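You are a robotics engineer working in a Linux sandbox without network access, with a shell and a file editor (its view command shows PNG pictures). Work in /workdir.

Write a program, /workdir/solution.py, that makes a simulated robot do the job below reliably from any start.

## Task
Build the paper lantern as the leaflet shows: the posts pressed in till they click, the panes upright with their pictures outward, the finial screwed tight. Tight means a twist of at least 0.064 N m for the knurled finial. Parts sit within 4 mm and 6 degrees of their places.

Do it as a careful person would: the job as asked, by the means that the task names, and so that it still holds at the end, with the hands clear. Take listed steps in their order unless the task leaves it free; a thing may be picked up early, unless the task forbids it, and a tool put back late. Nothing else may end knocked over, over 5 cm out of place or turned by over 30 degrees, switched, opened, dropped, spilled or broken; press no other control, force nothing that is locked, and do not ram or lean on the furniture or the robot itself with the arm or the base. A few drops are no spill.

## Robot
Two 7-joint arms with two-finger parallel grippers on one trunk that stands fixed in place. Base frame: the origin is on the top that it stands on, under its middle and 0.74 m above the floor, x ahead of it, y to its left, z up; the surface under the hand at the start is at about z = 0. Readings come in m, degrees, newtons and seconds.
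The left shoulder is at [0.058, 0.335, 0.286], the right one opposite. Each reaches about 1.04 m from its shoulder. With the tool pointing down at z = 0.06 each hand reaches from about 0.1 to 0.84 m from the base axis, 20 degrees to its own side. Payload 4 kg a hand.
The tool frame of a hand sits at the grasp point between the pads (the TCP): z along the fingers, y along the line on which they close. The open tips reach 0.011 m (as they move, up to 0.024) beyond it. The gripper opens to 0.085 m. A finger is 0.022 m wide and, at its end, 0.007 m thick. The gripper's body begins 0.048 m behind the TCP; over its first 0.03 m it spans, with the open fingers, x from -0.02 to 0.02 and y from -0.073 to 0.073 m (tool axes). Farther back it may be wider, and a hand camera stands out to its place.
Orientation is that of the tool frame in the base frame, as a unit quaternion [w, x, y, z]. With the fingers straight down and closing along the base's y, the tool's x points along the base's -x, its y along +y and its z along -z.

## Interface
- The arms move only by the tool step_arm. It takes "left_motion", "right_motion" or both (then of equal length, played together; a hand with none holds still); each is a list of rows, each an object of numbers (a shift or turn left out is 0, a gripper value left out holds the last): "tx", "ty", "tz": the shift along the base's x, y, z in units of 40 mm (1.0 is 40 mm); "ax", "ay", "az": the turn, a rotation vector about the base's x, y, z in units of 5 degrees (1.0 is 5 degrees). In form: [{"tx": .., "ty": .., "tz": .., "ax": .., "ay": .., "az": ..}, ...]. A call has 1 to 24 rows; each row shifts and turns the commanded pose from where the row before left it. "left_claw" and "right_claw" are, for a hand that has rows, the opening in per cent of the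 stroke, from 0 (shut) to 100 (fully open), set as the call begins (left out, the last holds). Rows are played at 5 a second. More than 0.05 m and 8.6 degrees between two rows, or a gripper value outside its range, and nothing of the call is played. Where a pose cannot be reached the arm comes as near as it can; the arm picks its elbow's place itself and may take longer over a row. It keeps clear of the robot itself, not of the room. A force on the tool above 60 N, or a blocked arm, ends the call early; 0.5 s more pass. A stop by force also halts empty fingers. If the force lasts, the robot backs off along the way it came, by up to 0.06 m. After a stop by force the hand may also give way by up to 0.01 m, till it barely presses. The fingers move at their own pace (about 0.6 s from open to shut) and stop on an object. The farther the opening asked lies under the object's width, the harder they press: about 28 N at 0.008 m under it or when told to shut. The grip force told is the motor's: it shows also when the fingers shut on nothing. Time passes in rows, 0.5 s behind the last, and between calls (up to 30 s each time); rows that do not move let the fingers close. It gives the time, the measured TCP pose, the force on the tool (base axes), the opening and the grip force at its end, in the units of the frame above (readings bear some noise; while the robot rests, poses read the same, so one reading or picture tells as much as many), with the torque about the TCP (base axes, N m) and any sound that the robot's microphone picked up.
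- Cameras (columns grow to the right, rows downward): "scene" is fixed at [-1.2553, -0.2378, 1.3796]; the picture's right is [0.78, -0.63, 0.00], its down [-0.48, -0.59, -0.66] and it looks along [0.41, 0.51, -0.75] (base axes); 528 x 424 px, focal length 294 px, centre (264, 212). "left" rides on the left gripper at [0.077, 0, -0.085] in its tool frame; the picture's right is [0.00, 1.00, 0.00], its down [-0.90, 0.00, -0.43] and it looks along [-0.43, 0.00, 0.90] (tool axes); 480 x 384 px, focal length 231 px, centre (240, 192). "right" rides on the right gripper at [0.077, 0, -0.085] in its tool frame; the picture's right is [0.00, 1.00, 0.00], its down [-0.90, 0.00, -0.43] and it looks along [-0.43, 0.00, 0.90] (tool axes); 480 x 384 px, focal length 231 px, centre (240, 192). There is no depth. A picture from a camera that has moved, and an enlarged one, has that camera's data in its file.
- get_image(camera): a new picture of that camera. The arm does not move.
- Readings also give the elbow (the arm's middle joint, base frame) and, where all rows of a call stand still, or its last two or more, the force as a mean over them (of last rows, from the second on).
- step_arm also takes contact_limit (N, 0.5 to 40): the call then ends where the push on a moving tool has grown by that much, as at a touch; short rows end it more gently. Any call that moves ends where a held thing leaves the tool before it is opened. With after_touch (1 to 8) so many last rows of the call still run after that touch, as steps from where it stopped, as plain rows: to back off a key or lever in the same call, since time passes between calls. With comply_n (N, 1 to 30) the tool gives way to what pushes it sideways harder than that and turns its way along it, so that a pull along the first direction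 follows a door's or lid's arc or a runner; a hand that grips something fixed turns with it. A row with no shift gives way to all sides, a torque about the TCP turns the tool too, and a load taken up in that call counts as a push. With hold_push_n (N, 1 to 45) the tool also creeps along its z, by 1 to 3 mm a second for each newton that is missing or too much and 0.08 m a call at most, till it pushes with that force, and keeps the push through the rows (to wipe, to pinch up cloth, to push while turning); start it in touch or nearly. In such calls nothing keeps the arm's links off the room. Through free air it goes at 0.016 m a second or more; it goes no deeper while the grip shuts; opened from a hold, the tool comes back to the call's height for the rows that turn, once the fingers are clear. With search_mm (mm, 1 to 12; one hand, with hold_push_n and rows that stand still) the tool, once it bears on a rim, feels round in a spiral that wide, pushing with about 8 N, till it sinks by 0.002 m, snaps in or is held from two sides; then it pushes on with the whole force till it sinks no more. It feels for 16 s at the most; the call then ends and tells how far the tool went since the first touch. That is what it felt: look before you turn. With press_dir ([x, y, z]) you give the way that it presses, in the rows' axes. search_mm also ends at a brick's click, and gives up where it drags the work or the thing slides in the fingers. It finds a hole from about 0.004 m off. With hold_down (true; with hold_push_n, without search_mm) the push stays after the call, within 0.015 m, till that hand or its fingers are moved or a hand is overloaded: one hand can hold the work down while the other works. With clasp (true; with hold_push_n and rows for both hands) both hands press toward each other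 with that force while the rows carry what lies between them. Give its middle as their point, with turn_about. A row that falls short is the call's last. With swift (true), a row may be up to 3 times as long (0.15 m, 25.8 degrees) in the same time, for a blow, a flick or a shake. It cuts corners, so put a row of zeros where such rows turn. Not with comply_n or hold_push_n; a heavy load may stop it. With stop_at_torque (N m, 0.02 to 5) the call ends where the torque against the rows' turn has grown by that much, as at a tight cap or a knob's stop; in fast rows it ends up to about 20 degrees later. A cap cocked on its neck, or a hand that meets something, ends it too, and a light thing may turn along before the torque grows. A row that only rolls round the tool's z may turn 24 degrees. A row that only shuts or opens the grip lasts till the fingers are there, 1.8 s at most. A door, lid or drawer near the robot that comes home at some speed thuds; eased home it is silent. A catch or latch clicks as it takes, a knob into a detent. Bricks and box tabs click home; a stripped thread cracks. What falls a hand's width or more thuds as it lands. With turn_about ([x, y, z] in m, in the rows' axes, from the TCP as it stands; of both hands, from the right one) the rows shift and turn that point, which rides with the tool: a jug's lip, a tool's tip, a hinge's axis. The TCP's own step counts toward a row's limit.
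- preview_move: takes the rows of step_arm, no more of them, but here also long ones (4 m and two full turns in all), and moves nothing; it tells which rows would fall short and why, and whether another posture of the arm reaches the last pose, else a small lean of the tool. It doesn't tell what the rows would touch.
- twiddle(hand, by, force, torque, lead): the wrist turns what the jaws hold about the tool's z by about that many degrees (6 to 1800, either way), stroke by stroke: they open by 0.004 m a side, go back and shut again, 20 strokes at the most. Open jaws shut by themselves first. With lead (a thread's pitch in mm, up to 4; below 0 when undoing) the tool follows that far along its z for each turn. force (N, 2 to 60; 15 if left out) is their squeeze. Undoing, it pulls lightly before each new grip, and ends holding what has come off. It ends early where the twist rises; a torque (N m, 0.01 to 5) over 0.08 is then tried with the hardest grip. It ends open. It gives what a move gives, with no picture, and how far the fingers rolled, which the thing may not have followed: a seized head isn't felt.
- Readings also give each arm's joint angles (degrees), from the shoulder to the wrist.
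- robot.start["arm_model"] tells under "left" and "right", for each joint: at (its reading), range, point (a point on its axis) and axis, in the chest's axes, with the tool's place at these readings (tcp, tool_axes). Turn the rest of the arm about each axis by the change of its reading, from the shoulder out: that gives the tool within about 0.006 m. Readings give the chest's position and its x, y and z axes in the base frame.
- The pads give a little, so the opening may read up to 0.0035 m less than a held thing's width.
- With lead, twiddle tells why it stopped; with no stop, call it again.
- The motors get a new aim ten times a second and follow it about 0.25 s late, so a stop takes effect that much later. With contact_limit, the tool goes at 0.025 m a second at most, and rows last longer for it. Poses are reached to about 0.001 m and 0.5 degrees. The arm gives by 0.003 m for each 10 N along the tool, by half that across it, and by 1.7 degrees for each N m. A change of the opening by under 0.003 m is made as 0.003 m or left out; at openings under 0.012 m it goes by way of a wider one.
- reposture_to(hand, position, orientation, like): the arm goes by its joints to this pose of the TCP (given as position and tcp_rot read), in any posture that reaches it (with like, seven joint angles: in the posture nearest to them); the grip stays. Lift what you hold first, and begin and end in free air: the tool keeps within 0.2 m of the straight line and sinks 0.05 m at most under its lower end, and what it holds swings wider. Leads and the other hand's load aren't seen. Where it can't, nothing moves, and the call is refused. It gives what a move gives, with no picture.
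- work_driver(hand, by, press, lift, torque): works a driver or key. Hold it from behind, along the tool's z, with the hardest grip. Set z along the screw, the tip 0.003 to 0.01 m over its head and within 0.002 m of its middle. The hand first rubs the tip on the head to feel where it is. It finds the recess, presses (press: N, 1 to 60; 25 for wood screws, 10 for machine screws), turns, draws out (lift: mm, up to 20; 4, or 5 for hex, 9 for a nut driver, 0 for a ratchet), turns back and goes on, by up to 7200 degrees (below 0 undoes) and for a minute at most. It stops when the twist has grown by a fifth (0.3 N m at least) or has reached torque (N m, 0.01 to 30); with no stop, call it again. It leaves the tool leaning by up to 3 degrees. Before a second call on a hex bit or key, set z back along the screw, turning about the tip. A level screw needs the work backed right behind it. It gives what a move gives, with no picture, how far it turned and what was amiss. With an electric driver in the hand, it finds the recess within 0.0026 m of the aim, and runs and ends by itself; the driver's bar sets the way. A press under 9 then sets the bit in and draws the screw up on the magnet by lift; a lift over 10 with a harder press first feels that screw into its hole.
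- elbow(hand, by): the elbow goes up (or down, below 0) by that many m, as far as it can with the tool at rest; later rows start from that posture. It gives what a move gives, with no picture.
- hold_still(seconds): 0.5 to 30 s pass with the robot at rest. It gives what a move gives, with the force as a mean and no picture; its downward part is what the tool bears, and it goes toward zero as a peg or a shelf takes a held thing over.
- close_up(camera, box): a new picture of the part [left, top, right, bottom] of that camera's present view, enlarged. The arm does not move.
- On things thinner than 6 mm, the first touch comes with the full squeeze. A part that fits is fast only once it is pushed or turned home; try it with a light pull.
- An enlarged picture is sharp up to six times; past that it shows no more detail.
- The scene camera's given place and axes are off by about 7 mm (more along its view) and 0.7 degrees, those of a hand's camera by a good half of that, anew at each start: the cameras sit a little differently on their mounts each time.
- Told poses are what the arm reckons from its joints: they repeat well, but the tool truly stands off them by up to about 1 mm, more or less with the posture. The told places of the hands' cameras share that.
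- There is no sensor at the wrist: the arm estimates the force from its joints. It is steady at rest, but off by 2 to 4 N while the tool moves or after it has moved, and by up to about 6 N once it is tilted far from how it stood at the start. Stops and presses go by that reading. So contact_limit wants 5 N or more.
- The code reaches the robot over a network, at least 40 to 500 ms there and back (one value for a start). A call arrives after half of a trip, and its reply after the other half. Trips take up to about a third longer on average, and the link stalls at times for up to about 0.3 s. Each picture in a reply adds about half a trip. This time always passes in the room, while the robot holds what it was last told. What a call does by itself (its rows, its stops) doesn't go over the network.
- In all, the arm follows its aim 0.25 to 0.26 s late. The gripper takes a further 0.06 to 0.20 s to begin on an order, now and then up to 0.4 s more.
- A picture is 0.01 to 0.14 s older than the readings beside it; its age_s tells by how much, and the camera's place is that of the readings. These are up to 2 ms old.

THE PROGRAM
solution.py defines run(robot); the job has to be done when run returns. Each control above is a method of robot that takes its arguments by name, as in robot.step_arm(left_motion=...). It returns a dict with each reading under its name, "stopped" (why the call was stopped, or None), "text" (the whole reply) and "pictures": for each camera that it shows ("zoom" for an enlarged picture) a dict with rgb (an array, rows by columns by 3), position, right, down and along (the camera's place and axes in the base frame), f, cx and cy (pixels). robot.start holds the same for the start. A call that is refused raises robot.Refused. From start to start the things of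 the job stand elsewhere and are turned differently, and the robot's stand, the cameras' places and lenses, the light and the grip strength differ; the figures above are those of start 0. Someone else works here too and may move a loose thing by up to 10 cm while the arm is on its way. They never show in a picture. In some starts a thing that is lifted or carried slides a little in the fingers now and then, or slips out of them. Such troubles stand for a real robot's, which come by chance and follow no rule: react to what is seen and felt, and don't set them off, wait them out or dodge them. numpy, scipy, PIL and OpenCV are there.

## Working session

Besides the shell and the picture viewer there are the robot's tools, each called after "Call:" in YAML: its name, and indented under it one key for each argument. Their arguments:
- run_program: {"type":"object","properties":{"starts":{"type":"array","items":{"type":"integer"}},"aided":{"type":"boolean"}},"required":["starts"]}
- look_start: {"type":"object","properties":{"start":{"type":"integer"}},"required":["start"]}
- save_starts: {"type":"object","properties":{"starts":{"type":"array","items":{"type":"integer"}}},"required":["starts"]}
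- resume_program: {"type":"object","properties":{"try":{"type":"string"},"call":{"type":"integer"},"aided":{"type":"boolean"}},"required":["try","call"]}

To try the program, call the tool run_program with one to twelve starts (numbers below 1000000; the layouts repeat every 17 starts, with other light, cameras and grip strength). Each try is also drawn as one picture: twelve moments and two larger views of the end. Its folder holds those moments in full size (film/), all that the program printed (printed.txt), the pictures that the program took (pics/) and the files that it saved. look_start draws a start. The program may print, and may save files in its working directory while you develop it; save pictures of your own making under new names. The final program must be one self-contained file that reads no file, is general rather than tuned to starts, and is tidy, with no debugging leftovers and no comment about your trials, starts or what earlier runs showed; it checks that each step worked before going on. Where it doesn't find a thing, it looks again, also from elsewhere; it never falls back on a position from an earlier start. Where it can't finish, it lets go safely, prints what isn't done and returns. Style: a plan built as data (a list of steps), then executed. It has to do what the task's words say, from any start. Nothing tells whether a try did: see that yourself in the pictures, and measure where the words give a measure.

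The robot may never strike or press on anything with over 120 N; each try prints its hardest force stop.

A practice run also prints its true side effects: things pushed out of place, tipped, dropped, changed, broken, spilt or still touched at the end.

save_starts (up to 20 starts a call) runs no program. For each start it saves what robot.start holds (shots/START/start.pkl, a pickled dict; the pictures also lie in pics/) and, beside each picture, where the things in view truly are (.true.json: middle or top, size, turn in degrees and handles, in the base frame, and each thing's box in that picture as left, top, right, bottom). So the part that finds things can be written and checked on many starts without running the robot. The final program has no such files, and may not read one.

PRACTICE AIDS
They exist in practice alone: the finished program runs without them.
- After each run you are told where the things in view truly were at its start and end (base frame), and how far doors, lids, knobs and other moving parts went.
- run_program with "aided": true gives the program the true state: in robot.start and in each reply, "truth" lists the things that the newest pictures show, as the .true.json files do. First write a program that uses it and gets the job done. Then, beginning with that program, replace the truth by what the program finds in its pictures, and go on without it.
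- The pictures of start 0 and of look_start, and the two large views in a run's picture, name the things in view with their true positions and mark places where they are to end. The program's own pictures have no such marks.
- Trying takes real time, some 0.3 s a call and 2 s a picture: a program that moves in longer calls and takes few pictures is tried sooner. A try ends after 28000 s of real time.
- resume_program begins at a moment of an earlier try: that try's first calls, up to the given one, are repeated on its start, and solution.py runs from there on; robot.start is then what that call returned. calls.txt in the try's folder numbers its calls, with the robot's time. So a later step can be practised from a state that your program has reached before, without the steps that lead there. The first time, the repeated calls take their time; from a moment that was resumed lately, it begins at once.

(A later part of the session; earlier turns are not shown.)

Call:
run_program:
  starts: [119,120,121,122,123,125,127,130,131,132,134,135]
  aided: true

```text
start 119: the program ran to its end; ended at 170 s after 104 calls; force stops 0; side effects: none; picture: runs/015_start119/film.png
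truly, at the start (base frame, m): battery tea light middle [0.337, 0.007, 0.019], turned 74.0 degrees; star pane middle [0.427, 0.345, 0.058], turned -157.0 degrees; tree pane middle [0.291, 0.368, 0.058], turned -157.0 degrees; moon pane middle [0.398, 0.413, 0.058], turned -157.0 degrees; house pane middle [0.323, 0.294, 0.058], turned -157.0 degrees; lantern roof middle [0.211, -0.069, 0.029], turned -117.0 degrees; grooved post middle [0.075, 0.158, 0.069], turned -120.0 degrees; grooved post middle [0.127, 0.128, 0.069], turned -120.0 degrees; grooved post middle [0.045, 0.106, 0.069], turned -120.0 degrees; grooved post middle [0.097, 0.076, 0.069], turned -120.0 degrees; knurled finial middle [0.209, -0.229, 0.012], turned 171.0 degrees; leaflet middle [0.483, -0.088, 0.133], turned -135.0 degrees; lantern base middle [0.283, 0.141, 0.013], turned -135.0 degrees; pane rack middle [0.359, 0.356, 0.011], turned -157.0 degrees; post rack middle [0.086, 0.117, 0.011], turned -120.0 degrees; folded pink t-shirt middle [0.689, 0.209, 0.031], turned 46.0 degrees
truly, at the end (base frame, m): battery tea light middle [0.337, 0.007, 0.019], turned 74.0 degrees; star pane middle [0.427, 0.345, 0.058], turned -157.0 degrees; tree pane middle [0.291, 0.368, 0.058], turned -157.0 degrees; moon pane middle [0.398, 0.413, 0.058], turned -157.0 degrees; house pane middle [0.323, 0.294, 0.058], turned -157.0 degrees; lantern roof middle [0.211, -0.069, 0.029], turned -117.0 degrees; grooved post middle [0.075, 0.158, 0.069], turned -120.0 degrees; grooved post middle [0.127, 0.128, 0.069], turned -120.0 degrees; grooved post middle [0.045, 0.106, 0.069], turned -120.0 degrees; grooved post middle [0.097, 0.076, 0.069], turned -120.0 degrees; knurled finial middle [0.209, -0.229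, 0.012], turned 171.0 degrees; lantern base middle [0.283, 0.141, 0.013], turned -135.0 degrees; post rack middle [0.086, 0.117, 0.011], turned -120.0 degrees; pane rack middle [0.359, 0.356, 0.011], turned -157.0 degrees; leaflet middle [0.483, -0.088, 0.133], turned -135.0 degrees
calibrating the right camera: the views of the base do not agree
calibrating the right camera: the views of the base do not agree
calibrating the right camera: the base's white mark is not to be seen
Not done: calibrating the right camera; standing the finial up

start 120: the program ran to its end; ended at 523 s after 350 calls; force stops 0; side effects: none; picture: runs/015_start120/film.png
truly, at the start (base frame, m): star pane middle [0.268, 0.406, 0.058], turned -90.0 degrees; tree pane middle [0.194, 0.29, 0.058], turned -90.0 degrees; moon pane middle [0.194, 0.406, 0.058], turned -90.0 degrees; house pane middle [0.274, 0.29, 0.058], turned -90.0 degrees; lantern roof middle [0.378, -0.084, 0.029], turned -174.0 degrees; grooved post middle [0.211, -0.047, 0.069], turned -126.0 degrees; grooved post middle [0.176, -0.096, 0.069], turned -126.0 degrees; grooved post middle [0.224, -0.131, 0.069], turned -126.0 degrees; knurled finial middle [0.437, 0.181, 0.012], turned 46.0 degrees; folded pink t-shirt middle [0.539, 0.435, 0.031], turned 91.0 degrees; folded pink t-shirt middle [0.54, 0.443, 0.01], turned 89.0 degrees; leaflet middle [0.604, 0.08, 0.133], turned -90.0 degrees; pane rack middle [0.231, 0.348, 0.011], turned -90.0 degrees; post rack middle [0.218, -0.089, 0.011], turned -126.0 degrees; lantern base middle [0.3, 0.1, 0.013], turned -90.0 degrees; pink t-shirt middle [0.529, 0.783, 0.03], its own corners (two of the hem, then the upper outer ends) [[0.564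, 0.772, 0.002], [0.554, 0.714, 0.002], [0.573, 0.751, 0.023], [0.494, 0.783, 0.002]], the middle of its top edge [0.496, 0.72, 0.002], 21% lying open
truly, at the end (base frame, m): battery tea light middle [0.242, -0.278, 0.019], turned 176.0 degrees; star pane middle [0.268, 0.406, 0.058], turned -90.0 degrees; tree pane middle [0.194, 0.29, 0.058], turned -90.0 degrees; moon pane middle [0.194, 0.406, 0.058], turned -90.0 degrees; house pane middle [0.274, 0.29, 0.058], turned -90.0 degrees; lantern roof middle [0.378, -0.084, 0.029], turned -174.0 degrees; grooved post middle [0.211, -0.047, 0.069], turned -126.0 degrees; grooved post middle [0.259, -0.082, 0.069], turned -126.0 degrees; grooved post middle [0.176, -0.096, 0.069], turned -126.0 degrees; grooved post middle [0.224, -0.131, 0.069], turned -126.0 degrees; knurled finial middle [0.351, 0.572, 0.012], turned 130.0 degrees; folded pink t-shirt middle [0.539, 0.435, 0.031], turned 91.0 degrees; folded pink t-shirt middle [0.54, 0.443, 0.01], turned 89.0 degrees; pane rack middle [0.231, 0.348, 0.011], turned -90.0 degrees; pink t-shirt middle [0.529, 0.783, 0.03], its own corners (two of the hem, then the upper outer ends) [[0.564, 0.772, 0.002], [0.554, 0.714, 0.002], [0.573, 0.751, 0.023], [0.494, 0.783, 0.002]], the middle of its top edge [0.496, 0.72, 0.002], 21% lying open; leaflet middle [0.296, -0.785, 0.133], turned 90.0 degrees
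calibrating the left camera: the base's white mark is not to be seen
calibrating the left camera: the base's white mark is not to be seen
standing the finial up: the finial does not stay standing
standing the finial up: the finial does not stay standing
standing the finial up: the finial does not stay standing
Not done: standing the finial up

start 121: the program ran to its end; ended at 273 s after 254 calls; force stops 0; side effects: none; picture: runs/015_start121/film.png
truly, at the start (base frame, m): battery tea light middle [0.421, -0.313, 0.019], turned 31.0 degrees; star pane middle [0.301, 0.34, 0.058], turned -75.0 degrees; tree pane middle [0.26, 0.208, 0.058], turned -75.0 degrees; moon pane middle [0.23, 0.32, 0.058], turned -75.0 degrees; house pane middle [0.337, 0.229, 0.058], turned -75.0 degrees; lantern roof middle [0.405, -0.2, 0.029], turned -90.0 degrees; grooved post middle [0.196, -0.26, 0.069], turned -67.0 degrees; grooved post middle [0.251, -0.236, 0.069], turned -67.0 degrees; grooved post middle [0.22, -0.315, 0.069], turned -67.0 degrees; grooved post middle [0.275, -0.291, 0.069], turned -67.0 degrees; knurled finial middle [0.43, 0.017, 0.012], turned 55.0 degrees; leaflet middle [0.604, -0.02, 0.133], turned -90.0 degrees; lantern base middle [0.3, 0.0, 0.013], turned -90.0 degrees; folded pink t-shirt middle [0.539, 0.335, 0.031], turned 91.0 degrees; pane rack middle [0.281, 0.274, 0.011], turned -75.0 degrees; folded pink t-shirt middle [0.54, 0.344, 0.01], turned 89.0 degrees
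truly, at the end (base frame, m): battery tea light middle [0.421, -0.313, 0.019], turned 31.0 degrees; star pane middle [0.301, 0.34, 0.058], turned -75.0 degrees; tree pane middle [0.26, 0.208, 0.058], turned -75.0 degrees; moon pane middle [0.23, 0.32, 0.058], turned -75.0 degrees; house pane middle [0.337, 0.229, 0.058], turned -75.0 degrees; lantern roof middle [0.405, -0.2, 0.029], turned -90.0 degrees; grooved post middle [0.196, -0.26, 0.069], turned -67.0 degrees; grooved post middle [0.251, -0.236, 0.069], turned -67.0 degrees; grooved post middle [0.22, -0.315, 0.069], turned -67.0 degrees; grooved post middle [0.275, -0.291, 0.069], turned -67.0 degrees; knurled finial middle [0.35, 0.57, 0.016], turned 59.0 degrees; pink t-shirt middle [0.528, 0.684, 0.03], its own corners (two of the hem, then the upper outer ends) [[0.563, 0.672, 0.002], [0.554, 0.614, 0.002], [0.573, 0.651, 0.023], [0.494, 0.683, 0.002]], the middle of its top edge [0.496, 0.62, 0.002], 21% lying open; folded pink t-shirt middle [0.539, 0.335, 0.031], turned 91.0 degrees; folded pink t-shirt middle [0.54, 0.344, 0.01], turned 89.0 degrees; pane rack middle [0.281, 0.274, 0.011], turned -75.0 degrees
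standing the finial up: the finial has left the fingers
standing the finial up: there is no free way for the left hand
standing the finial up: the left hand did not arrive: out of reach
Not done: standing the finial up

start 122: the program ran to its end; ended at 124 s after 77 calls; force stops 0; side effects: none; picture: runs/015_start122/film.png
truly, at the start (base frame, m): battery tea light middle [0.123, 0.056, 0.019], turned -147.0 degrees; star pane middle [0.365, 0.336, 0.058], turned -94.0 degrees; tree pane middle [0.284, 0.225, 0.058], turned -94.0 degrees; moon pane middle [0.291, 0.341, 0.058], turned -94.0 degrees; house pane middle [0.364, 0.22, 0.058], turned -94.0 degrees; lantern roof middle [0.365, -0.213, 0.029], turned -105.0 degrees; grooved post middle [0.177, -0.227, 0.069], turned -103.0 degrees; grooved post middle [0.235, -0.241, 0.069], turned -103.0 degrees; grooved post middle [0.163, -0.286, 0.069], turned -103.0 degrees; grooved post middle [0.222, -0.299, 0.069], turned -103.0 degrees; knurled finial middle [0.407, -0.074, 0.012], turned -117.0 degrees; leaflet middle [0.604, -0.02, 0.133], turned -90.0 degrees; lantern base middle [0.3, 0.0, 0.013], turned -90.0 degrees; pane rack middle [0.324, 0.28, 0.011], turned -94.0 degrees; folded pink t-shirt middle [0.539, 0.335, 0.031], turned 91.0 degrees; folded pink t-shirt middle [0.54, 0.343, 0.01], turned 89.0 degrees
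truly, at the end (base frame, m): battery tea light middle [0.123, 0.056, 0.019], turned -147.0 degrees; star pane middle [0.365, 0.336, 0.058], turned -94.0 degrees; tree pane middle [0.284, 0.225, 0.058], turned -94.0 degrees; moon pane middle [0.291, 0.341, 0.058], turned -94.0 degrees; house pane middle [0.364, 0.22, 0.058], turned -94.0 degrees; lantern roof middle [0.365, -0.213, 0.029], turned -105.0 degrees; grooved post middle [0.177, -0.227, 0.069], turned -103.0 degrees; grooved post middle [0.235, -0.241, 0.069], turned -103.0 degrees; grooved post middle [0.163, -0.286, 0.069], turned -103.0 degrees; grooved post middle [0.222, -0.299, 0.069], turned -103.0 degrees; knurled finial middle [0.377, 0.524, 0.016], turned -61.0 degrees; pink t-shirt middle [0.529, 0.683, 0.03], its own corners (two of the hem, then the upper outer ends) [[0.564, 0.672, 0.002], [0.554, 0.614, 0.002], [0.573, 0.651, 0.023], [0.494, 0.683, 0.002]], the middle of its top edge [0.496, 0.62, 0.002], 21% lying open; folded pink t-shirt middle [0.539, 0.335, 0.031], turned 91.0 degrees; folded pink t-shirt middle [0.54, 0.343, 0.01], turned 89.0 degrees; pane rack middle [0.324, 0.28, 0.011], turned -94.0 degrees
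standing the finial up: there is no free way for the left hand
The lantern is built.

start 123: the program ran to its end; ended at 516 s after 399 calls; force stops 0; side effects: none; picture: runs/015_start123/film.png
truly, at the start (base frame, m): battery tea light middle [0.424, -0.031, 0.019], turned 100.0 degrees; star pane middle [0.246, 0.296, 0.058], turned -85.0 degrees; tree pane middle [0.182, 0.174, 0.058], turned -85.0 degrees; moon pane middle [0.172, 0.289, 0.058], turned -85.0 degrees; house pane middle [0.262, 0.181, 0.058], turned -85.0 degrees; lantern roof middle [0.414, -0.256, 0.029], turned -87.0 degrees; grooved post middle [0.239, -0.281, 0.069], turned -83.0 degrees; grooved post middle [0.299, -0.274, 0.069], turned -83.0 degrees; grooved post middle [0.246, -0.34, 0.069], turned -83.0 degrees; grooved post middle [0.306, -0.333, 0.069], turned -83.0 degrees; leaflet middle [0.604, -0.02, 0.133], turned -90.0 degrees; lantern base middle [0.3, 0.0, 0.013], turned -90.0 degrees; post rack middle [0.272, -0.307, 0.011], turned -83.0 degrees; folded pink t-shirt middle [0.539, 0.335, 0.031], turned 91.0 degrees; folded pink t-shirt middle [0.54, 0.344, 0.01], turned 89.0 degrees; pane rack middle [0.214, 0.235, 0.011], turned -85.0 degrees
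truly, at the end (base frame, m): battery tea light middle [0.424, -0.031, 0.019], turned 100.0 degrees; star pane middle [0.246, 0.296, 0.058], turned -85.0 degrees; tree pane middle [0.182, 0.174, 0.058], turned -85.0 degrees; moon pane middle [0.172, 0.289, 0.058], turned -85.0 degrees; house pane middle [0.262, 0.181, 0.058], turned -85.0 degrees; lantern roof middle [0.414, -0.256, 0.029], turned -87.0 degrees; grooved post middle [0.239, -0.281, 0.069], turned -83.0 degrees; grooved post middle [0.299, -0.274, 0.069], turned -83.0 degrees; grooved post middle [0.246, -0.34, 0.069], turned -83.0 degrees; grooved post middle [0.306, -0.333, 0.069], turned -83.0 degrees; knurled finial middle [0.371, 0.541, 0.012], turned 124.0 degrees; pink t-shirt middle [0.528, 0.684, 0.03], its own corners (two of the hem, then the upper outer ends) [[0.563, 0.672, 0.002], [0.554, 0.614, 0.002], [0.573, 0.651, 0.023], [0.494, 0.683, 0.002]], the middle of its top edge [0.496, 0.62, 0.002], 21% lying open; folded pink t-shirt middle [0.539, 0.335, 0.031], turned 91.0 degrees; folded pink t-shirt middle [0.54, 0.344, 0.01], turned 89.0 degrees; pane rack middle [0.214, 0.235, 0.011], turned -85.0 degrees
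standing the finial up: the finial does not stay standing
standing the finial up: the finial does not stay standing
standing the finial up: the finial does not stay standing
Not done: standing the finial up

start 125: the program ran to its end; ended at 131 s after 76 calls; force stops 0; side effects: none; picture: runs/015_start125/film.png
truly, at the start (base frame, m): star pane middle [0.287, 0.358, 0.058], turned -98.0 degrees; tree pane middle [0.198, 0.253, 0.058], turned -98.0 degrees; moon pane middle [0.214, 0.368, 0.058], turned -98.0 degrees; house pane middle [0.277, 0.243, 0.058], turned -98.0 degrees; lantern roof middle [0.35, -0.175, 0.029], turned -80.0 degrees; grooved post middle [0.059, -0.129, 0.069], turned -73.0 degrees; grooved post middle [0.117, -0.111, 0.069], turned -73.0 degrees; grooved post middle [0.077, -0.186, 0.069], turned -73.0 degrees; grooved post middle [0.134, -0.168, 0.069], turned -73.0 degrees; knurled finial middle [0.366, 0.077, 0.012], turned -53.0 degrees; leaflet middle [0.554, 0.03, 0.133], turned -90.0 degrees; folded pink t-shirt middle [0.489, 0.385, 0.031], turned 91.0 degrees; lantern base middle [0.25, 0.05, 0.013], turned -90.0 degrees; pane rack middle [0.243, 0.306, 0.011], turned -98.0 degrees; folded pink t-shirt middle [0.49, 0.394, 0.01], turned 89.0 degrees
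truly, at the end (base frame, m): battery tea light middle [0.181, -0.292, 0.019], turned 179.0 degrees; star pane middle [0.287, 0.358, 0.058], turned -98.0 degrees; tree pane middle [0.198, 0.253, 0.058], turned -98.0 degrees; moon pane middle [0.214, 0.368, 0.058], turned -98.0 degrees; house pane middle [0.277, 0.243, 0.058], turned -98.0 degrees; lantern roof middle [0.35, -0.175, 0.029], turned -80.0 degrees; grooved post middle [0.059, -0.129, 0.069], turned -73.0 degrees; grooved post middle [0.117, -0.111, 0.069], turned -73.0 degrees; grooved post middle [0.077, -0.186, 0.069], turned -73.0 degrees; grooved post middle [0.134, -0.168, 0.069], turned -73.0 degrees; knurled finial middle [0.43, -0.482, 0.016], turned 88.0 degrees; teal pen cap middle [0.451, -0.624, 0.036], turned 90.0 degrees; brass ring middle [0.51, -0.624, 0.016], turned 90.0 degrees; peg board middle [0.48, -0.65, 0.012], turned 90.0 degrees; marble pen stand middle [0.43, -0.835, 0.02], turned 90.0 degrees; leaflet middle [0.247, -0.835, 0.133], turned 90.0 degrees
The lantern is built.

start 127: the program ran to its end; ended at 484 s after 326 calls; force stops 0; side effects: none; picture: runs/015_start127/film.png
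truly, at the start (base frame, m): battery tea light middle [0.323, -0.302, 0.019], turned -164.0 degrees; star pane middle [0.355, 0.394, 0.058], turned -108.0 degrees; tree pane middle [0.249, 0.306, 0.058], turned -108.0 degrees; moon pane middle [0.284, 0.417, 0.058], turned -108.0 degrees; house pane middle [0.325, 0.282, 0.058], turned -108.0 degrees; lantern roof middle [0.422, -0.115, 0.029], turned -88.0 degrees; grooved post middle [0.249, -0.11, 0.069], turned -83.0 degrees; grooved post middle [0.309, -0.103, 0.069], turned -83.0 degrees; grooved post middle [0.256, -0.17, 0.069], turned -83.0 degrees; grooved post middle [0.315, -0.163, 0.069], turned -83.0 degrees; knurled finial middle [0.32, -0.016, 0.012], turned 34.0 degrees; post rack middle [0.282, -0.137, 0.011], turned -83.0 degrees; leaflet middle [0.604, 0.08, 0.133], turned -90.0 degrees; lantern base middle [0.3, 0.1, 0.013], turned -90.0 degrees; pane rack middle [0.302, 0.35, 0.011], turned -108.0 degrees; folded pink t-shirt middle [0.539, 0.435, 0.031], turned 91.0 degrees
truly, at the end (base frame, m): battery tea light middle [0.323, -0.302, 0.019], turned -164.0 degrees; star pane middle [0.355, 0.394, 0.058], turned -108.0 degrees; tree pane middle [0.249, 0.306, 0.058], turned -108.0 degrees; moon pane middle [0.284, 0.417, 0.058], turned -108.0 degrees; house pane middle [0.325, 0.282, 0.058], turned -108.0 degrees; lantern roof middle [0.422, -0.115, 0.029], turned -88.0 degrees; grooved post middle [0.249, -0.11, 0.069], turned -83.0 degrees; grooved post middle [0.309, -0.103, 0.069], turned -83.0 degrees; grooved post middle [0.256, -0.17, 0.069], turned -83.0 degrees; grooved post middle [0.315, -0.163, 0.069], turned -83.0 degrees; knurled finial middle [0.341, 0.57, 0.011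], turned 129.0 degrees; pane rack middle [0.302, 0.35, 0.011], turned -108.0 degrees; folded pink t-shirt middle [0.539, 0.435, 0.031], turned 91.0 degrees; folded pink t-shirt middle [0.54, 0.443, 0.01], turned 89.0 degrees; leaflet middle [0.296, -0.785, 0.133], turned 90.0 degrees; teal pen cap middle [0.501, -0.574, 0.036], turned 90.0 degrees
standing the finial up: the finial does not stay standing
standing the finial up: the finial does not stay standing
standing the finial up: the finial does not stay standing
Not done: standing the finial up

start 130: the program ran to its end; ended at 149 s after 78 calls; force stops 0; side effects: none; picture: runs/015_start130/film.png
truly, at the start (base frame, m): star pane middle [0.27, 0.354, 0.058], turned -67.0 degrees; tree pane middle [0.247, 0.219, 0.058], turned -67.0 degrees; moon pane middle [0.202, 0.326, 0.058], turned -67.0 degrees; house pane middle [0.321, 0.25, 0.058], turned -67.0 degrees; lantern roof middle [0.411, -0.245, 0.029], turned -162.0 degrees; grooved post middle [0.162, -0.122, 0.069], turned -78.0 degrees; grooved post middle [0.221, -0.11, 0.069], turned -78.0 degrees; grooved post middle [0.234, -0.168, 0.069], turned -78.0 degrees; knurled finial middle [0.436, 0.02, 0.012], turned -177.0 degrees; folded pink t-shirt middle [0.539, 0.335, 0.031], turned 91.0 degrees; folded pink t-shirt middle [0.54, 0.344, 0.01], turned 89.0 degrees; leaflet middle [0.604, -0.02, 0.133], turned -90.0 degrees; lantern base middle [0.3, 0.0, 0.013], turned -90.0 degrees; post rack middle [0.198, -0.145, 0.011], turned -78.0 degrees; pink t-shirt middle [0.528, 0.684, 0.03], its own corners (two of the hem, then the upper outer ends) [[0.563, 0.672, 0.002], [0.554, 0.614, 0.002], [0.573, 0.651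, 0.023], [0.494, 0.683, 0.002]], the middle of its top edge [0.496, 0.62, 0.002], 21% lying open; pane rack middle [0.259, 0.287, 0.011], turned -67.0 degrees
truly, at the end (base frame, m): battery tea light middle [0.195, 0.117, 0.019], turned -164.0 degrees; star pane middle [0.27, 0.354, 0.058], turned -67.0 degrees; tree pane middle [0.247, 0.219, 0.058], turned -67.0 degrees; moon pane middle [0.202, 0.326, 0.058], turned -67.0 degrees; house pane middle [0.321, 0.25, 0.058], turned -67.0 degrees; lantern roof middle [0.411, -0.245, 0.029], turned -162.0 degrees; grooved post middle [0.162, -0.122, 0.069], turned -78.0 degrees; grooved post middle [0.221, -0.11, 0.069], turned -78.0 degrees; grooved post middle [0.175, -0.181, 0.069], turned -78.0 degrees; grooved post middle [0.234, -0.168, 0.069], turned -78.0 degrees; knurled finial middle [0.41, 0.448, 0.016], turned -89.0 degrees; folded pink t-shirt middle [0.554, 0.344, 0.031], turned 79.0 degrees; folded pink t-shirt middle [0.54, 0.344, 0.01], turned 88.0 degrees; pane rack middle [0.259, 0.287, 0.011], turned -67.0 degrees; pink t-shirt middle [0.528, 0.684, 0.03], its own corners (two of the hem, then the upper outer ends) [[0.563, 0.672, 0.002], [0.554, 0.614, 0.002], [0.573, 0.651, 0.023], [0.494, 0.683, 0.002]], the middle of its top edge [0.496, 0.62, 0.002], 21% lying open
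The lantern is built.

start 131: the program ran to its end; ended at 137 s after 76 calls; force stops 0; side effects: none; picture: runs/015_start131/film.png
truly, at the start (base frame, m): star pane middle [0.325, 0.373, 0.058], turned -94.0 degrees; tree pane middle [0.244, 0.262, 0.058], turned -94.0 degrees; moon pane middle [0.251, 0.378, 0.058], turned -94.0 degrees; house pane middle [0.323, 0.257, 0.058], turned -94.0 degrees; lantern roof middle [0.402, -0.109, 0.029], turned -88.0 degrees; grooved post middle [0.123, -0.08, 0.069], turned -62.0 degrees; grooved post middle [0.176, -0.052, 0.069], turned -62.0 degrees; grooved post middle [0.151, -0.133, 0.069], turned -62.0 degrees; grooved post middle [0.204, -0.105, 0.069], turned -62.0 degrees; knurled finial middle [0.459, 0.114, 0.012], turned -163.0 degrees; lantern base middle [0.3, 0.1, 0.013], turned -90.0 degrees; leaflet middle [0.604, 0.08, 0.133], turned -90.0 degrees; folded pink t-shirt middle [0.539, 0.435, 0.031], turned 91.0 degrees; folded pink t-shirt middle [0.54, 0.444, 0.01], turned 89.0 degrees; post rack middle [0.163, -0.093, 0.011], turned -62.0 degrees; pane rack middle [0.285, 0.317, 0.011], turned -94.0 degrees
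truly, at the end (base frame, m): battery tea light middle [0.175, 0.151, 0.019], turned 156.0 degrees; star pane middle [0.325, 0.373, 0.058], turned -94.0 degrees; tree pane middle [0.244, 0.262, 0.058], turned -94.0 degrees; moon pane middle [0.251, 0.378, 0.058], turned -94.0 degrees; house pane middle [0.323, 0.257, 0.058], turned -94.0 degrees; lantern roof middle [0.402, -0.109, 0.029], turned -88.0 degrees; grooved post middle [0.123, -0.08, 0.069], turned -62.0 degrees; grooved post middle [0.176, -0.052, 0.069], turned -62.0 degrees; grooved post middle [0.151, -0.133, 0.069], turned -62.0 degrees; grooved post middle [0.204, -0.105, 0.069], turned -62.0 degrees; knurled finial middle [0.51, -0.429, 0.016], turned 90.0 degrees; teal pen cap middle [0.501, -0.574, 0.036], turned 90.0 degrees; brass ring middle [0.56, -0.574, 0.016], turned 90.0 degrees; peg board middle [0.53, -0.6, 0.012], turned 90.0 degrees; leaflet middle [0.297, -0.785, 0.133], turned 90.0 degrees
The lantern is built.

start 132: the program ran to its end; ended at 195 s after 120 calls; force stops 0; side effects: none; picture: runs/015_start132/film.png
truly, at the start (base frame, m): battery tea light middle [0.37, 0.046, 0.019], turned -123.0 degrees; star pane middle [0.259, 0.411, 0.058], turned -107.0 degrees; tree pane middle [0.154, 0.321, 0.058], turned -107.0 degrees; moon pane middle [0.187, 0.432, 0.058], turned -107.0 degrees; house pane middle [0.231, 0.298, 0.058], turned -107.0 degrees; lantern roof middle [0.334, -0.174, 0.029], turned -88.0 degrees; grooved post middle [0.157, -0.019, 0.069], turned -118.0 degrees; grooved post middle [0.21, -0.047, 0.069], turned -118.0 degrees; grooved post middle [0.129, -0.072, 0.069], turned -118.0 degrees; grooved post middle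 [0.182, -0.1, 0.069], turned -118.0 degrees; knurled finial middle [0.379, 0.119, 0.012], turned -10.0 degrees; leaflet middle [0.554, 0.08, 0.133], turned -90.0 degrees; folded pink t-shirt middle [0.489, 0.435, 0.031], turned 91.0 degrees; lantern base middle [0.25, 0.1, 0.013], turned -90.0 degrees; folded pink t-shirt middle [0.49, 0.443, 0.01], turned 89.0 degrees; post rack middle [0.169, -0.06, 0.011], turned -118.0 degrees
truly, at the end (base frame, m): battery tea light middle [0.37, 0.046, 0.019], turned -123.0 degrees; star pane middle [0.259, 0.411, 0.058], turned -107.0 degrees; tree pane middle [0.154, 0.321, 0.058], turned -107.0 degrees; moon pane middle [0.187, 0.432, 0.058], turned -107.0 degrees; house pane middle [0.231, 0.298, 0.058], turned -107.0 degrees; lantern roof middle [0.334, -0.174, 0.029], turned -88.0 degrees; grooved post middle [0.157, -0.019, 0.069], turned -118.0 degrees; grooved post middle [0.21, -0.047, 0.069], turned -118.0 degrees; grooved post middle [0.129, -0.072, 0.069], turned -118.0 degrees; grooved post middle [0.182, -0.1, 0.069], turned -118.0 degrees; knurled finial middle [0.379, 0.119, 0.012], turned -10.0 degrees; lantern base middle [0.25, 0.1, 0.013], turned -90.0 degrees; post rack middle [0.169, -0.06, 0.011], turned -118.0 degrees; leaflet middle [0.554, 0.08, 0.133], turned -90.0 degrees; pane rack middle [0.206, 0.366, 0.011], turned -107.0 degrees; teal pen cap middle [0.451, -0.574, 0.036], turned 90.0 degrees
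calibrating the right camera: the views of the base do not agree
calibrating the right camera: the views of the base do not agree
calibrating the right camera: the views of the base do not agree
Not done: calibrating the right camera; standing the finial up

start 134: the program ran to its end; ended at 121 s after 77 calls; force stops 0; side effects: pens leaflet was pushed out of place; pens leaflet is still touched; picture: runs/015_start134/film.png
truly, at the start (base frame, m): battery tea light middle [0.39, -0.076, 0.019], turned 7.0 degrees; house pane middle [0.187, -0.068, 0.058], turned -122.0 degrees; lantern roof middle [0.43, -0.446, 0.029], turned -89.0 degrees; grooved post middle [0.258, -0.369, 0.069], turned -110.0 degrees; grooved post middle [0.314, -0.39, 0.069], turned -110.0 degrees; grooved post middle [0.237, -0.425, 0.069], turned -110.0 degrees; grooved post middle [0.293, -0.446, 0.069], turned -110.0 degrees; knurled finial middle [0.283, -0.597, 0.012], turned -95.0 degrees; leaflet middle [0.604, -0.22, 0.133], turned -90.0 degrees; folded pink t-shirt middle [0.539, 0.135, 0.031], turned 91.0 degrees; folded pink t-shirt middle [0.54, 0.143, 0.01], turned 89.0 degrees; post rack middle [0.275, -0.408, 0.011], turned -110.0 degrees; lantern base middle [0.3, -0.2, 0.013], turned -90.0 degrees
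truly, at the end (base frame, m): battery tea light middle [0.39, -0.076, 0.019], turned 7.0 degrees; star pane middle [0.244, 0.033, 0.058], turned -122.0 degrees; tree pane middle [0.119, -0.025, 0.058], turned -122.0 degrees; moon pane middle [0.181, 0.073, 0.058], turned -122.0 degrees; house pane middle [0.187, -0.068, 0.058], turned -122.0 degrees; lantern roof middle [0.43, -0.446, 0.029], turned -89.0 degrees; grooved post middle [0.258, -0.369, 0.069], turned -110.0 degrees; grooved post middle [0.314, -0.39, 0.069], turned -110.0 degrees; grooved post middle [0.237, -0.425, 0.069], turned -110.0 degrees; grooved post middle [0.293, -0.446, 0.069], turned -110.0 degrees; knurled finial middle [0.283, -0.597, 0.012], turned -95.0 degrees; post rack middle [0.275, -0.408, 0.011], turned -110.0 degrees; leaflet middle [0.304, -1.073, 0.145], turned 97.0 degrees
standing the finial up: the right hand did not arrive: stopped in row 9 (right hand): the arm was blocked; the commanded pose is now the measured one
standing the finial up: the right hand did not arrive: stopped in row 3 (right hand): the arm was blocked (forearm on something outside); the commanded pose is now the measured one
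standing the finial up: the right hand did not arrive: stopped in row 3 (right hand): the arm was blocked (forearm on something outside); the commanded pose is now the measured one
Not done: standing the finial up

start 135: the program ran to its end; ended at 155 s after 77 calls; force stops 0; side effects: none; picture: runs/015_start135/film.png
truly, at the start (base frame, m): battery tea light middle [0.46, 0.009, 0.019], turned 78.0 degrees; star pane middle [0.261, 0.261, 0.058], turned -87.0 degrees; tree pane middle [0.194, 0.141, 0.058], turned -87.0 degrees; moon pane middle [0.187, 0.257, 0.058], turned -87.0 degrees; house pane middle [0.274, 0.146, 0.058], turned -87.0 degrees; lantern roof middle [0.385, -0.231, 0.029], turned -109.0 degrees; grooved post middle [0.158, -0.34, 0.069], turned -58.0 degrees; grooved post middle [0.209, -0.308, 0.069], turned -58.0 degrees; grooved post middle [0.19, -0.39, 0.069], turned -58.0 degrees; grooved post middle [0.241, -0.358, 0.069], turned -58.0 degrees; leaflet middle [0.604, -0.07, 0.133], turned -90.0 degrees; folded pink t-shirt middle [0.539, 0.285, 0.031], turned 91.0 degrees; lantern base middle [0.3, -0.05, 0.013], turned -90.0 degrees; folded pink t-shirt middle [0.54, 0.294, 0.01], turned 89.0 degrees; pane rack middle [0.227, 0.201, 0.011], turned -87.0 degrees; post rack middle [0.2, -0.349, 0.011], turned -58.0 degrees
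truly, at the end (base frame, m): battery tea light middle [0.46, 0.009, 0.019], turned 78.0 degrees; star pane middle [0.261, 0.261, 0.058], turned -87.0 degrees; tree pane middle [0.194, 0.141, 0.058], turned -87.0 degrees; moon pane middle [0.187, 0.257, 0.058], turned -87.0 degrees; house pane middle [0.274, 0.146, 0.058], turned -87.0 degrees; lantern roof middle [0.385, -0.231, 0.029], turned -109.0 degrees; grooved post middle [0.158, -0.34, 0.069], turned -58.0 degrees; grooved post middle [0.209, -0.308, 0.069], turned -58.0 degrees; grooved post middle [0.19, -0.39, 0.069], turned -58.0 degrees; grooved post middle [0.241, -0.358, 0.069], turned -58.0 degrees; knurled finial middle [0.389, 0.371, 0.016], turned -91.0 degrees; folded pink t-shirt middle [0.54, 0.285, 0.031], turned 91.0 degrees; folded pink t-shirt middle [0.54, 0.294, 0.01], turned 88.0 degrees; pane rack middle [0.227, 0.201, 0.011], turned -87.0 degrees; pink t-shirt middle [0.529, 0.634, 0.03], its own corners (two of the hem, then the upper outer ends) [[0.563, 0.622, 0.002], [0.554, 0.564, 0.002], [0.573, 0.601, 0.023], [0.494, 0.633, 0.002]], the middle of its top edge [0.496, 0.57, 0.002], 21% lying open; lantern base middle [0.3, -0.05, 0.013], turned -90.0 degrees
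The lantern is built.
```

```bash
cd /workdir; cat > lg.sh <<'E'
#!/bin/bash
# lg.sh run_start [from-pattern] [lines] : log without call lines
f=runs/$1/log.txt
if [ -n "$2" ]; then awk -v p="$2" 'index($0,p){f=1} f' $f; else cat $f; fi | grep -v '^      #' | cut -c1-${W:-170} | head -${3:-60}
E
cat > lc.sh <<'E'
#!/bin/bash
f=runs/$1/log.txt
awk -v p="$2" 'index($0,p){f=1} f' $f | cut -c1-${W:-190} | head -${3:-40}
E
chmod +x lg.sh lc.sh; ./lc.sh 015_start134 'STEP standing' 32; ./lg.sh 015_start119 'STEP calibrating the right' 24; ./lg.sh 015_start132 'STEP calibrating the right' 12;  ./lg.sh 015_start120 'STEP calibrating the l' 44
```

```text
STEP standing the finial up t73 call 46
      #48 t79.5 step r n24 {'right_claw': 100.0} P[269.3, -429.9, 170.9] F[-1.4, 1.0, -1.0] w85.2 J7 16 
      #49 t83.8 step r n18 {'right_claw': 100.0} P[284.2, -583.7, 111.4] F[0.1, 1.6, -1.9] w85.2 J7 -89 
      #52 t88.2 step r n16 {'right_claw': 100.0} P[313.9, -599.7, 105.7] F[-0.1, 0.1, -1.1] w85.2 J7 -2 
   search finial (284.0 -588.0 0.0|y0.0 t0.0) 0.64
   fit006 t88 finial 0.43 (284.9 -589.8 0.2|y0.0 t0.0) | finia[0.9,-1.8,0.2,0,0,0] cpu0.1
   search finial (286.9 -580.3 11.8|y-100.4 t90.0) 0.90
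   fit007 t88 finial 0.83 (285.1 -581.8 11.8|y-95.2 t90.0) | finia[-0.3,-1.7,0.1,0,0,5.2] cpu0.1
   grasp finial right pick (282.6 -608.9 26.1|y-95.2 t135.0) strain 0.00 place (417.7 282.9 27.3|y30.0 t135.0) strain 0.29
      #55 t92.1 step r n9 {'right_claw': 54.1} P[280.5, -657.6, 79.1] F[-0.3, 3.6, -1.6] w46.4 J7 -18 the right forearm leant on something, up to 47 N | stops so far: 1 | stopped in row 9 (r
   TROUBLE t92 the right hand did not arrive: stopped in row 9 (right hand): the arm was blocked; the commanded pose is now the measured one
      #56 t94.5 step r n9  P[281.5, -657.6, 184.5] F[0.2, 2.4, -0.2] w46.4 J7 -21 stops so far: 1
      #58 t96.6 step r n5 {'right_claw': 100.0} P[279.5, -630.4, 104.3] F[1.4, 2.3, 0.2] w85.2 J7 -21 stops so far: 1
      #61 t100.5 step r n13 {'right_claw': 100.0} P[317.9, -595.2, 104.0] F[0.7, 0.0, -4.1] w85.2 J7 33 stops so far: 1
   search finial (281.7 -591.7 0.0|y0.0 t0.0) 0.61
   fit008 t100 finial 0.34 (283.8 -591.3 0.1|y0.0 t0.0) | finia[2.1,0.3,0.1,0,0,0] cpu0.1
   search finial (286.5 -579.9 11.8|y-100.4 t90.0) 0.85
   fit009 t100 finial 0.80 (284.4 -581.4 11.7|y-94.5 t90.0) | finia[-0.5,-1.7,-0.1,0,0,5.9] cpu0.1
   grasp finial right pick (282.3 -608.6 25.9|y-94.5 t135.0) strain 0.00 place (417.7 282.9 27.3|y30.0 t135.0) strain 0.29
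      #64 t105.1 step r n13 {'right_claw': 54.1} P[279.5, -662.1, 79.9] F[-2.4, 2.1, -0.6] w46.0 J7 -9 the right forearm leant on something, up to 19 N | stops so far: 1
   fit010 t105 finial 0.82 (285.3 -579.3 11.2|y-96.1 t90.0) | finia[0.5,2.1,-0.5,0,0,-1.6] cpu0.0
      #66 t106.5 step r n3  P[285.6, -652.3, 72.8] F[-2.4, 1.3, -0.3] w46.4 J7 -9 the right forearm leant on something, up to 67 N | hardest press of base, trunk or arm so far: 66 N | stops 
   TROUBLE t106 the right hand did not arrive: stopped in row 3 (right hand): the arm was blocked (forearm on something outside); the commanded pose is now the measured one
      #67 t109.0 step r n9  P[285.5, -650.7, 183.7] F[-2.1, 1.9, -2.2] w46.4 J7 -13 the right forearm leant on something, up to 6 N | hardest press of base, trunk or arm so far: 66 N | stops
      #69 t111.0 step r n5 {'right_claw': 100.0} P[280.4, -628.2, 103.8] F[-2.1, 1.5, -0.3] w85.2 J7 -12 hardest press of base, trunk or arm so far: 66 N | stops so far: 2
      #72 t114.8 step r n13 {'right_claw': 100.0} P[317.2, -592.9, 103.8] F[-0.9, 0.5, -1.3] w85.2 J7 40 hardest press of base, trunk or arm so far: 66 N | stops so far: 2
   search finial (281.7 -591.2 0.0|y0.0 t0.0) 0.61
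   fit011 t115 finial 0.36 (284.8 -587.0 0.2|y0.0 t0.0) | finia[3.1,4.2,0.2,0,0,0] cpu0.1
   search finial (286.5 -581.5 11.8|y-100.4 t90.0) 0.83
   fit012 t115 finial 0.80 (285.1 -581.5 11.7|y-94.7 t90.0) | finia[0.1,-0.2,0,0,0,5.7] cpu0.1
   grasp finial right pick (282.8 -608.7 26.0|y-94.7 t135.0) strain 0.00 place (417.7 282.9 27.3|y30.0 t135.0) strain 0.29
      #75 t119.4 step r n13 {'right_claw': 54.1} P[279.3, -660.2, 79.2] F[-1.2, 2.3, -4.0] w46.4 J7 -4 the right forearm leant on something, up to 16 N | hardest press of base, trunk or arm 
STEP calibrating the right camera t51 call 29
   fit003 t76 base 0.71 (283.2 139.5 4.3|y-45.4 t0.0) | base[1.0,-2.6,4.3,0,0,-0.5] cpu0.1
   fit004 t76 base 0.82 (282.7 141.1 0.0|y-45.4 t0.0) | base[-0.6,1.6,0,0,0,0] Frame[-1.3,0.3,4.2,0.2,0.2,0] cpu0.3
   search base (282.7 136.9 0.0|y46.9 t0.0) 0.78
   fit005 t98 base 0.71 (282.9 141.4 -0.1|y45.1 t0.0) | base[0.3,4.5,-0.1,0,0,-1.7] cpu0.1
   TROUBLE t98 the views of the base do not agree
   fit006 t124 base 0.66 (283.4 139.9 4.7|y44.6 t0.0) | base[0.5,-1.5,4.8,0,0,-0.6] cpu0.1
   fit007 t124 base 0.83 (282.9 141.5 0.0|y-45.4 t0.0) | base[-0.5,1.6,0,0,0,0] Frame[-1.2,0.4,4.2,0.3,0.1,0] cpu0.3
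   search base (282.9 137.3 0.0|y46.9 t0.0) 0.78
   fit008 t146 base 0.71 (283.0 141.4 0.0|y45.1 t0.0) | base[0.1,4.2,0,0,0,-1.8] cpu0.1
   TROUBLE t146 the views of the base do not agree
   fit009 t170 base 0.64 (283.0 139.9 4.8|y44.5 t0.0) | base[0,-1.5,4.7,0,0,-0.6] cpu0.1
   TROUBLE t170 the base's white mark is not to be seen
END t170
STEP calibrating the right camera t48 call 29
   fit004 t72 base 0.93 (246.1 107.8 -6.0|y-0.3 t0.0) | base[-3.0,7.5,-6.0,0,0,-0.3] cpu0.1
   fit005 t72 base 0.72 (249.5 101.8 0.0|y0.1 t0.0) | base[3.3,-6.0,0,0,0,0.3] Frame[0.3,0,-11.2,1.0,0.3,-0.2] cpu0.2
   search base (249.5 97.6 0.0|y0.0 t0.0) 0.78
   fit006 t100 base 0.97 (249.4 100.0 0.1|y0.1 t0.0) | base[-0.1,2.4,0.1,0,0,0.1] cpu0.1
   TROUBLE t100 the views of the base do not agree
   fit007 t120 base 0.88 (246.0 107.9 -6.2|y-0.3 t0.0) | base[-3.4,8.0,-6.2,0,0,-0.3] cpu0.1
   fit008 t120 base 0.72 (249.3 101.9 0.0|y0.0 t0.0) | base[3.3,-6.1,0,0,0,0.3] Frame[0.6,0.4,-11.5,1.1,0.3,-0.1] cpu0.2
   search base (249.3 97.6 0.0|y0.0 t0.0) 0.77
   fit009 t147 base 0.94 (248.9 100.4 -0.1|y0.0 t0.0) | base[-0.4,2.8,-0.1,0,0,0] cpu0.1
   TROUBLE t147 the views of the base do not agree
   fit010 t168 base 0.86 (245.3 108.4 -7.0|y-0.4 t0.0) | base[-3.6,8.0,-6.8,0,0,-0.5] cpu0.1
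STEP calibrating the left camera t26 call 17
   fit002 t48 base 0.95 (290.5 101.0 -5.4|y-0.2 t0.0) | base[-5.3,3.4,-5.4,0,0,-4.1] cpu0.1
   TROUBLE t48 the base's white mark is not to be seen
   fit003 t67 base 0.47 (307.4 106.3 -5.0|y-0.3 t0.0) | base[16.9,5.3,-5.0,0,0,-0.1] cpu0.1
   TROUBLE t67 the base's white mark is not to be seen
   fit004 t80 base 0.90 (305.0 93.6 -5.3|y-0.3 t0.0) | base[-2.4,-12.6,-5.3,0,0,0] cpu0.1
   fit005 t80 base 0.91 (299.1 99.9 0.0|y-0.1 t0.0) | base[-5.8,6.3,0,0,0,0.2] Frame[6.3,0.7,-7.0,0.3,0.4,-0.1] cpu0.2
STEP calibrating the right camera t80 call 54
   fit006 t100 base 0.94 (305.9 102.6 -0.8|y0.0 t0.0) | base[6.7,2.7,-0.8,0,0,0.2] cpu0.0
   fit007 t100 base 0.95 (299.8 100.4 0.0|y0.1 t0.0) | base[-6.0,-2.2,0,0,0,0.1] Frame[5.6,2.7,-0.8,0.3,0.2,0] cpu0.2
STEP standing the finial up t100 call 68
   search finial (430.0 176.0 0.0|y0.0 t0.0) 0.69
   fit008 t118 finial 0.41 (431.8 175.8 0.3|y0.0 t0.0) | finia[1.8,-0.2,0.3,0,0,0] cpu0.1
   search finial (424.3 169.0 11.8|y43.3 t90.0) 0.93
   fit009 t118 finial 0.81 (425.9 169.6 11.9|y46.3 t90.0) | finia[1.0,1.2,0.1,0,0,3.1] cpu0.1
   TROUBLE t118 no hand can take the finial where it is
   grasp finial left pick (431.4 175.4 30.0|y-133.7 t180.0) strain 0.34 place (356.2 575.1 29.9|y39.4 t180.0) strain 0.45
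   fit010 t124 finial 0.90 (426.1 170.7 12.1|y46.1 t90.0) | finia[0.2,1.1,0.2,0,0,-0.2] cpu0.0
   home_in [ 0.9 -0.1 -0.6] -> [0.3 0.7 0.1] ang 0.28
   search finial (354.0 572.0 0.0|y0.0 t0.0) 0.64
   fit011 t152 finial 0.63 (352.9 573.7 0.4|y0.0 t0.0) | finia[-1.1,1.7,0.4,0,0,0] cpu0.1
   search finial (361.3 581.3 11.8|y-135.0 t90.0) 0.89
   fit012 t152 finial 0.73 (361.0 580.5 12.0|y-140.3 t90.0) | finia[-1.3,0.2,0.2,0,0,-5.3] cpu0.1
   TROUBLE t152 no hand can take the finial where it is
   grasp finial left pick (354.9 575.3 30.1|y39.7 t180.0) strain 0.46 place (356.2 575.1 29.9|y39.4 t180.0) strain 0.45
   fit013 t157 finial 0.93 (361.3 580.2 12.2|y-140.8 t90.0) | finia[0.1,-0.2,0.2,0,0,-0.5] cpu0.0
   home_in [-0.2 -0.4 -0.1] -> [-0.2 -0.4 -0.1] ang 0.26
   search finial (354.0 572.0 0.0|y0.0 t0.0) 0.65
   fit014 t178 finial 0.58 (353.9 573.3 0.5|y0.0 t0.0) | finia[-0.1,1.3,0.5,0,0,0] cpu0.1
   search finial (361.3 581.3 11.8|y-135.0 t90.0) 0.88
   fit015 t178 finial 0.75 (362.1 580.1 12.0|y-140.7 t90.0) | finia[-0.3,0,0.2,0,0,-5.7] cpu0.1
   TROUBLE t178 no hand can take the finial where it is
   grasp finial left pick (355.9 575.0 30.2|y39.3 t180.0) strain 0.45 place (356.2 575.1 29.9|y39.4 t180.0) strain 0.45
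   fit016 t184 finial 0.92 (362.3 580.2 12.2|y-141.1 t90.0) | finia[0.1,0.2,0.2,0,0,-0.4] cpu0.0
   home_in [-0.5  0.9  0. ] -> [-0.6  0.5 -0.4] ang 0.18
   search finial (356.0 572.0 0.0|y0.0 t0.0) 0.65
   fit017 t206 finial 0.58 (354.0 572.8 0.5|y0.0 t0.0) | finia[-2.0,0.8,0.5,0,0,0] cpu0.1
   search finial (361.3 579.3 11.8|y-135.0 t90.0) 0.89
   fit018 t206 finial 0.78 (362.1 579.6 12.0|y-139.9 t90.0) | finia[-0.2,1.3,0.2,0,0,-4.9] cpu0.1
   TROUBLE t206 no hand can take the finial where it is
   grasp finial left pick (355.9 574.4 30.1|y40.1 t180.0) strain 0.46 place (356.2 575.1 29.9|y39.4 t180.0) strain 0.45
   fit019 t210 finial 0.93 (362.1 579.6 12.2|y-140.3 t90.0) | finia[0,0.1,0.2,0,0,-0.3] cpu0.0
   home_in [ 0.1 -0.4  0.5] -> [ 0.1 -0.4  0.5] ang 0.16
   search finial (352.0 574.0 0.0|y0.0 t0.0) 0.61
```

```bash
cd /workdir; python3 -c "
import cv2,numpy as np
ims=[cv2.imread(f) for f in ['runs/015_start119/fits/004.jpg','runs/015_start132/fits/005.jpg']]
w=max(i.shape[1] for i in ims)
ims=[np.pad(i,((0,0),(0,w-i.shape[1]),(0,0))) for i in ims]
cv2.imwrite('my/a.png',np.vstack(ims))"; ls runs/015_start120/pics | head -30 | tr '\n' ' '
```

```text
000_left.json 000_left.png 000_right.json 000_right.png 000_scene.json 000_scene.png 007_left.json 007_left.png 011_left.json 011_left.png 014_right.json 014_right.png 018_right.json 018_right.png 024_zoom.json 024_zoom.png 028_zoom.json 028_zoom.png 031_zoom.json 031_zoom.png 035_zoom.json 035_zoom.png 038_zoom.json 038_zoom.png 042_zoom.json 042_zoom.png 045_zoom.json 045_zoom.png 050_zoom.json 050_zoom.png 
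```

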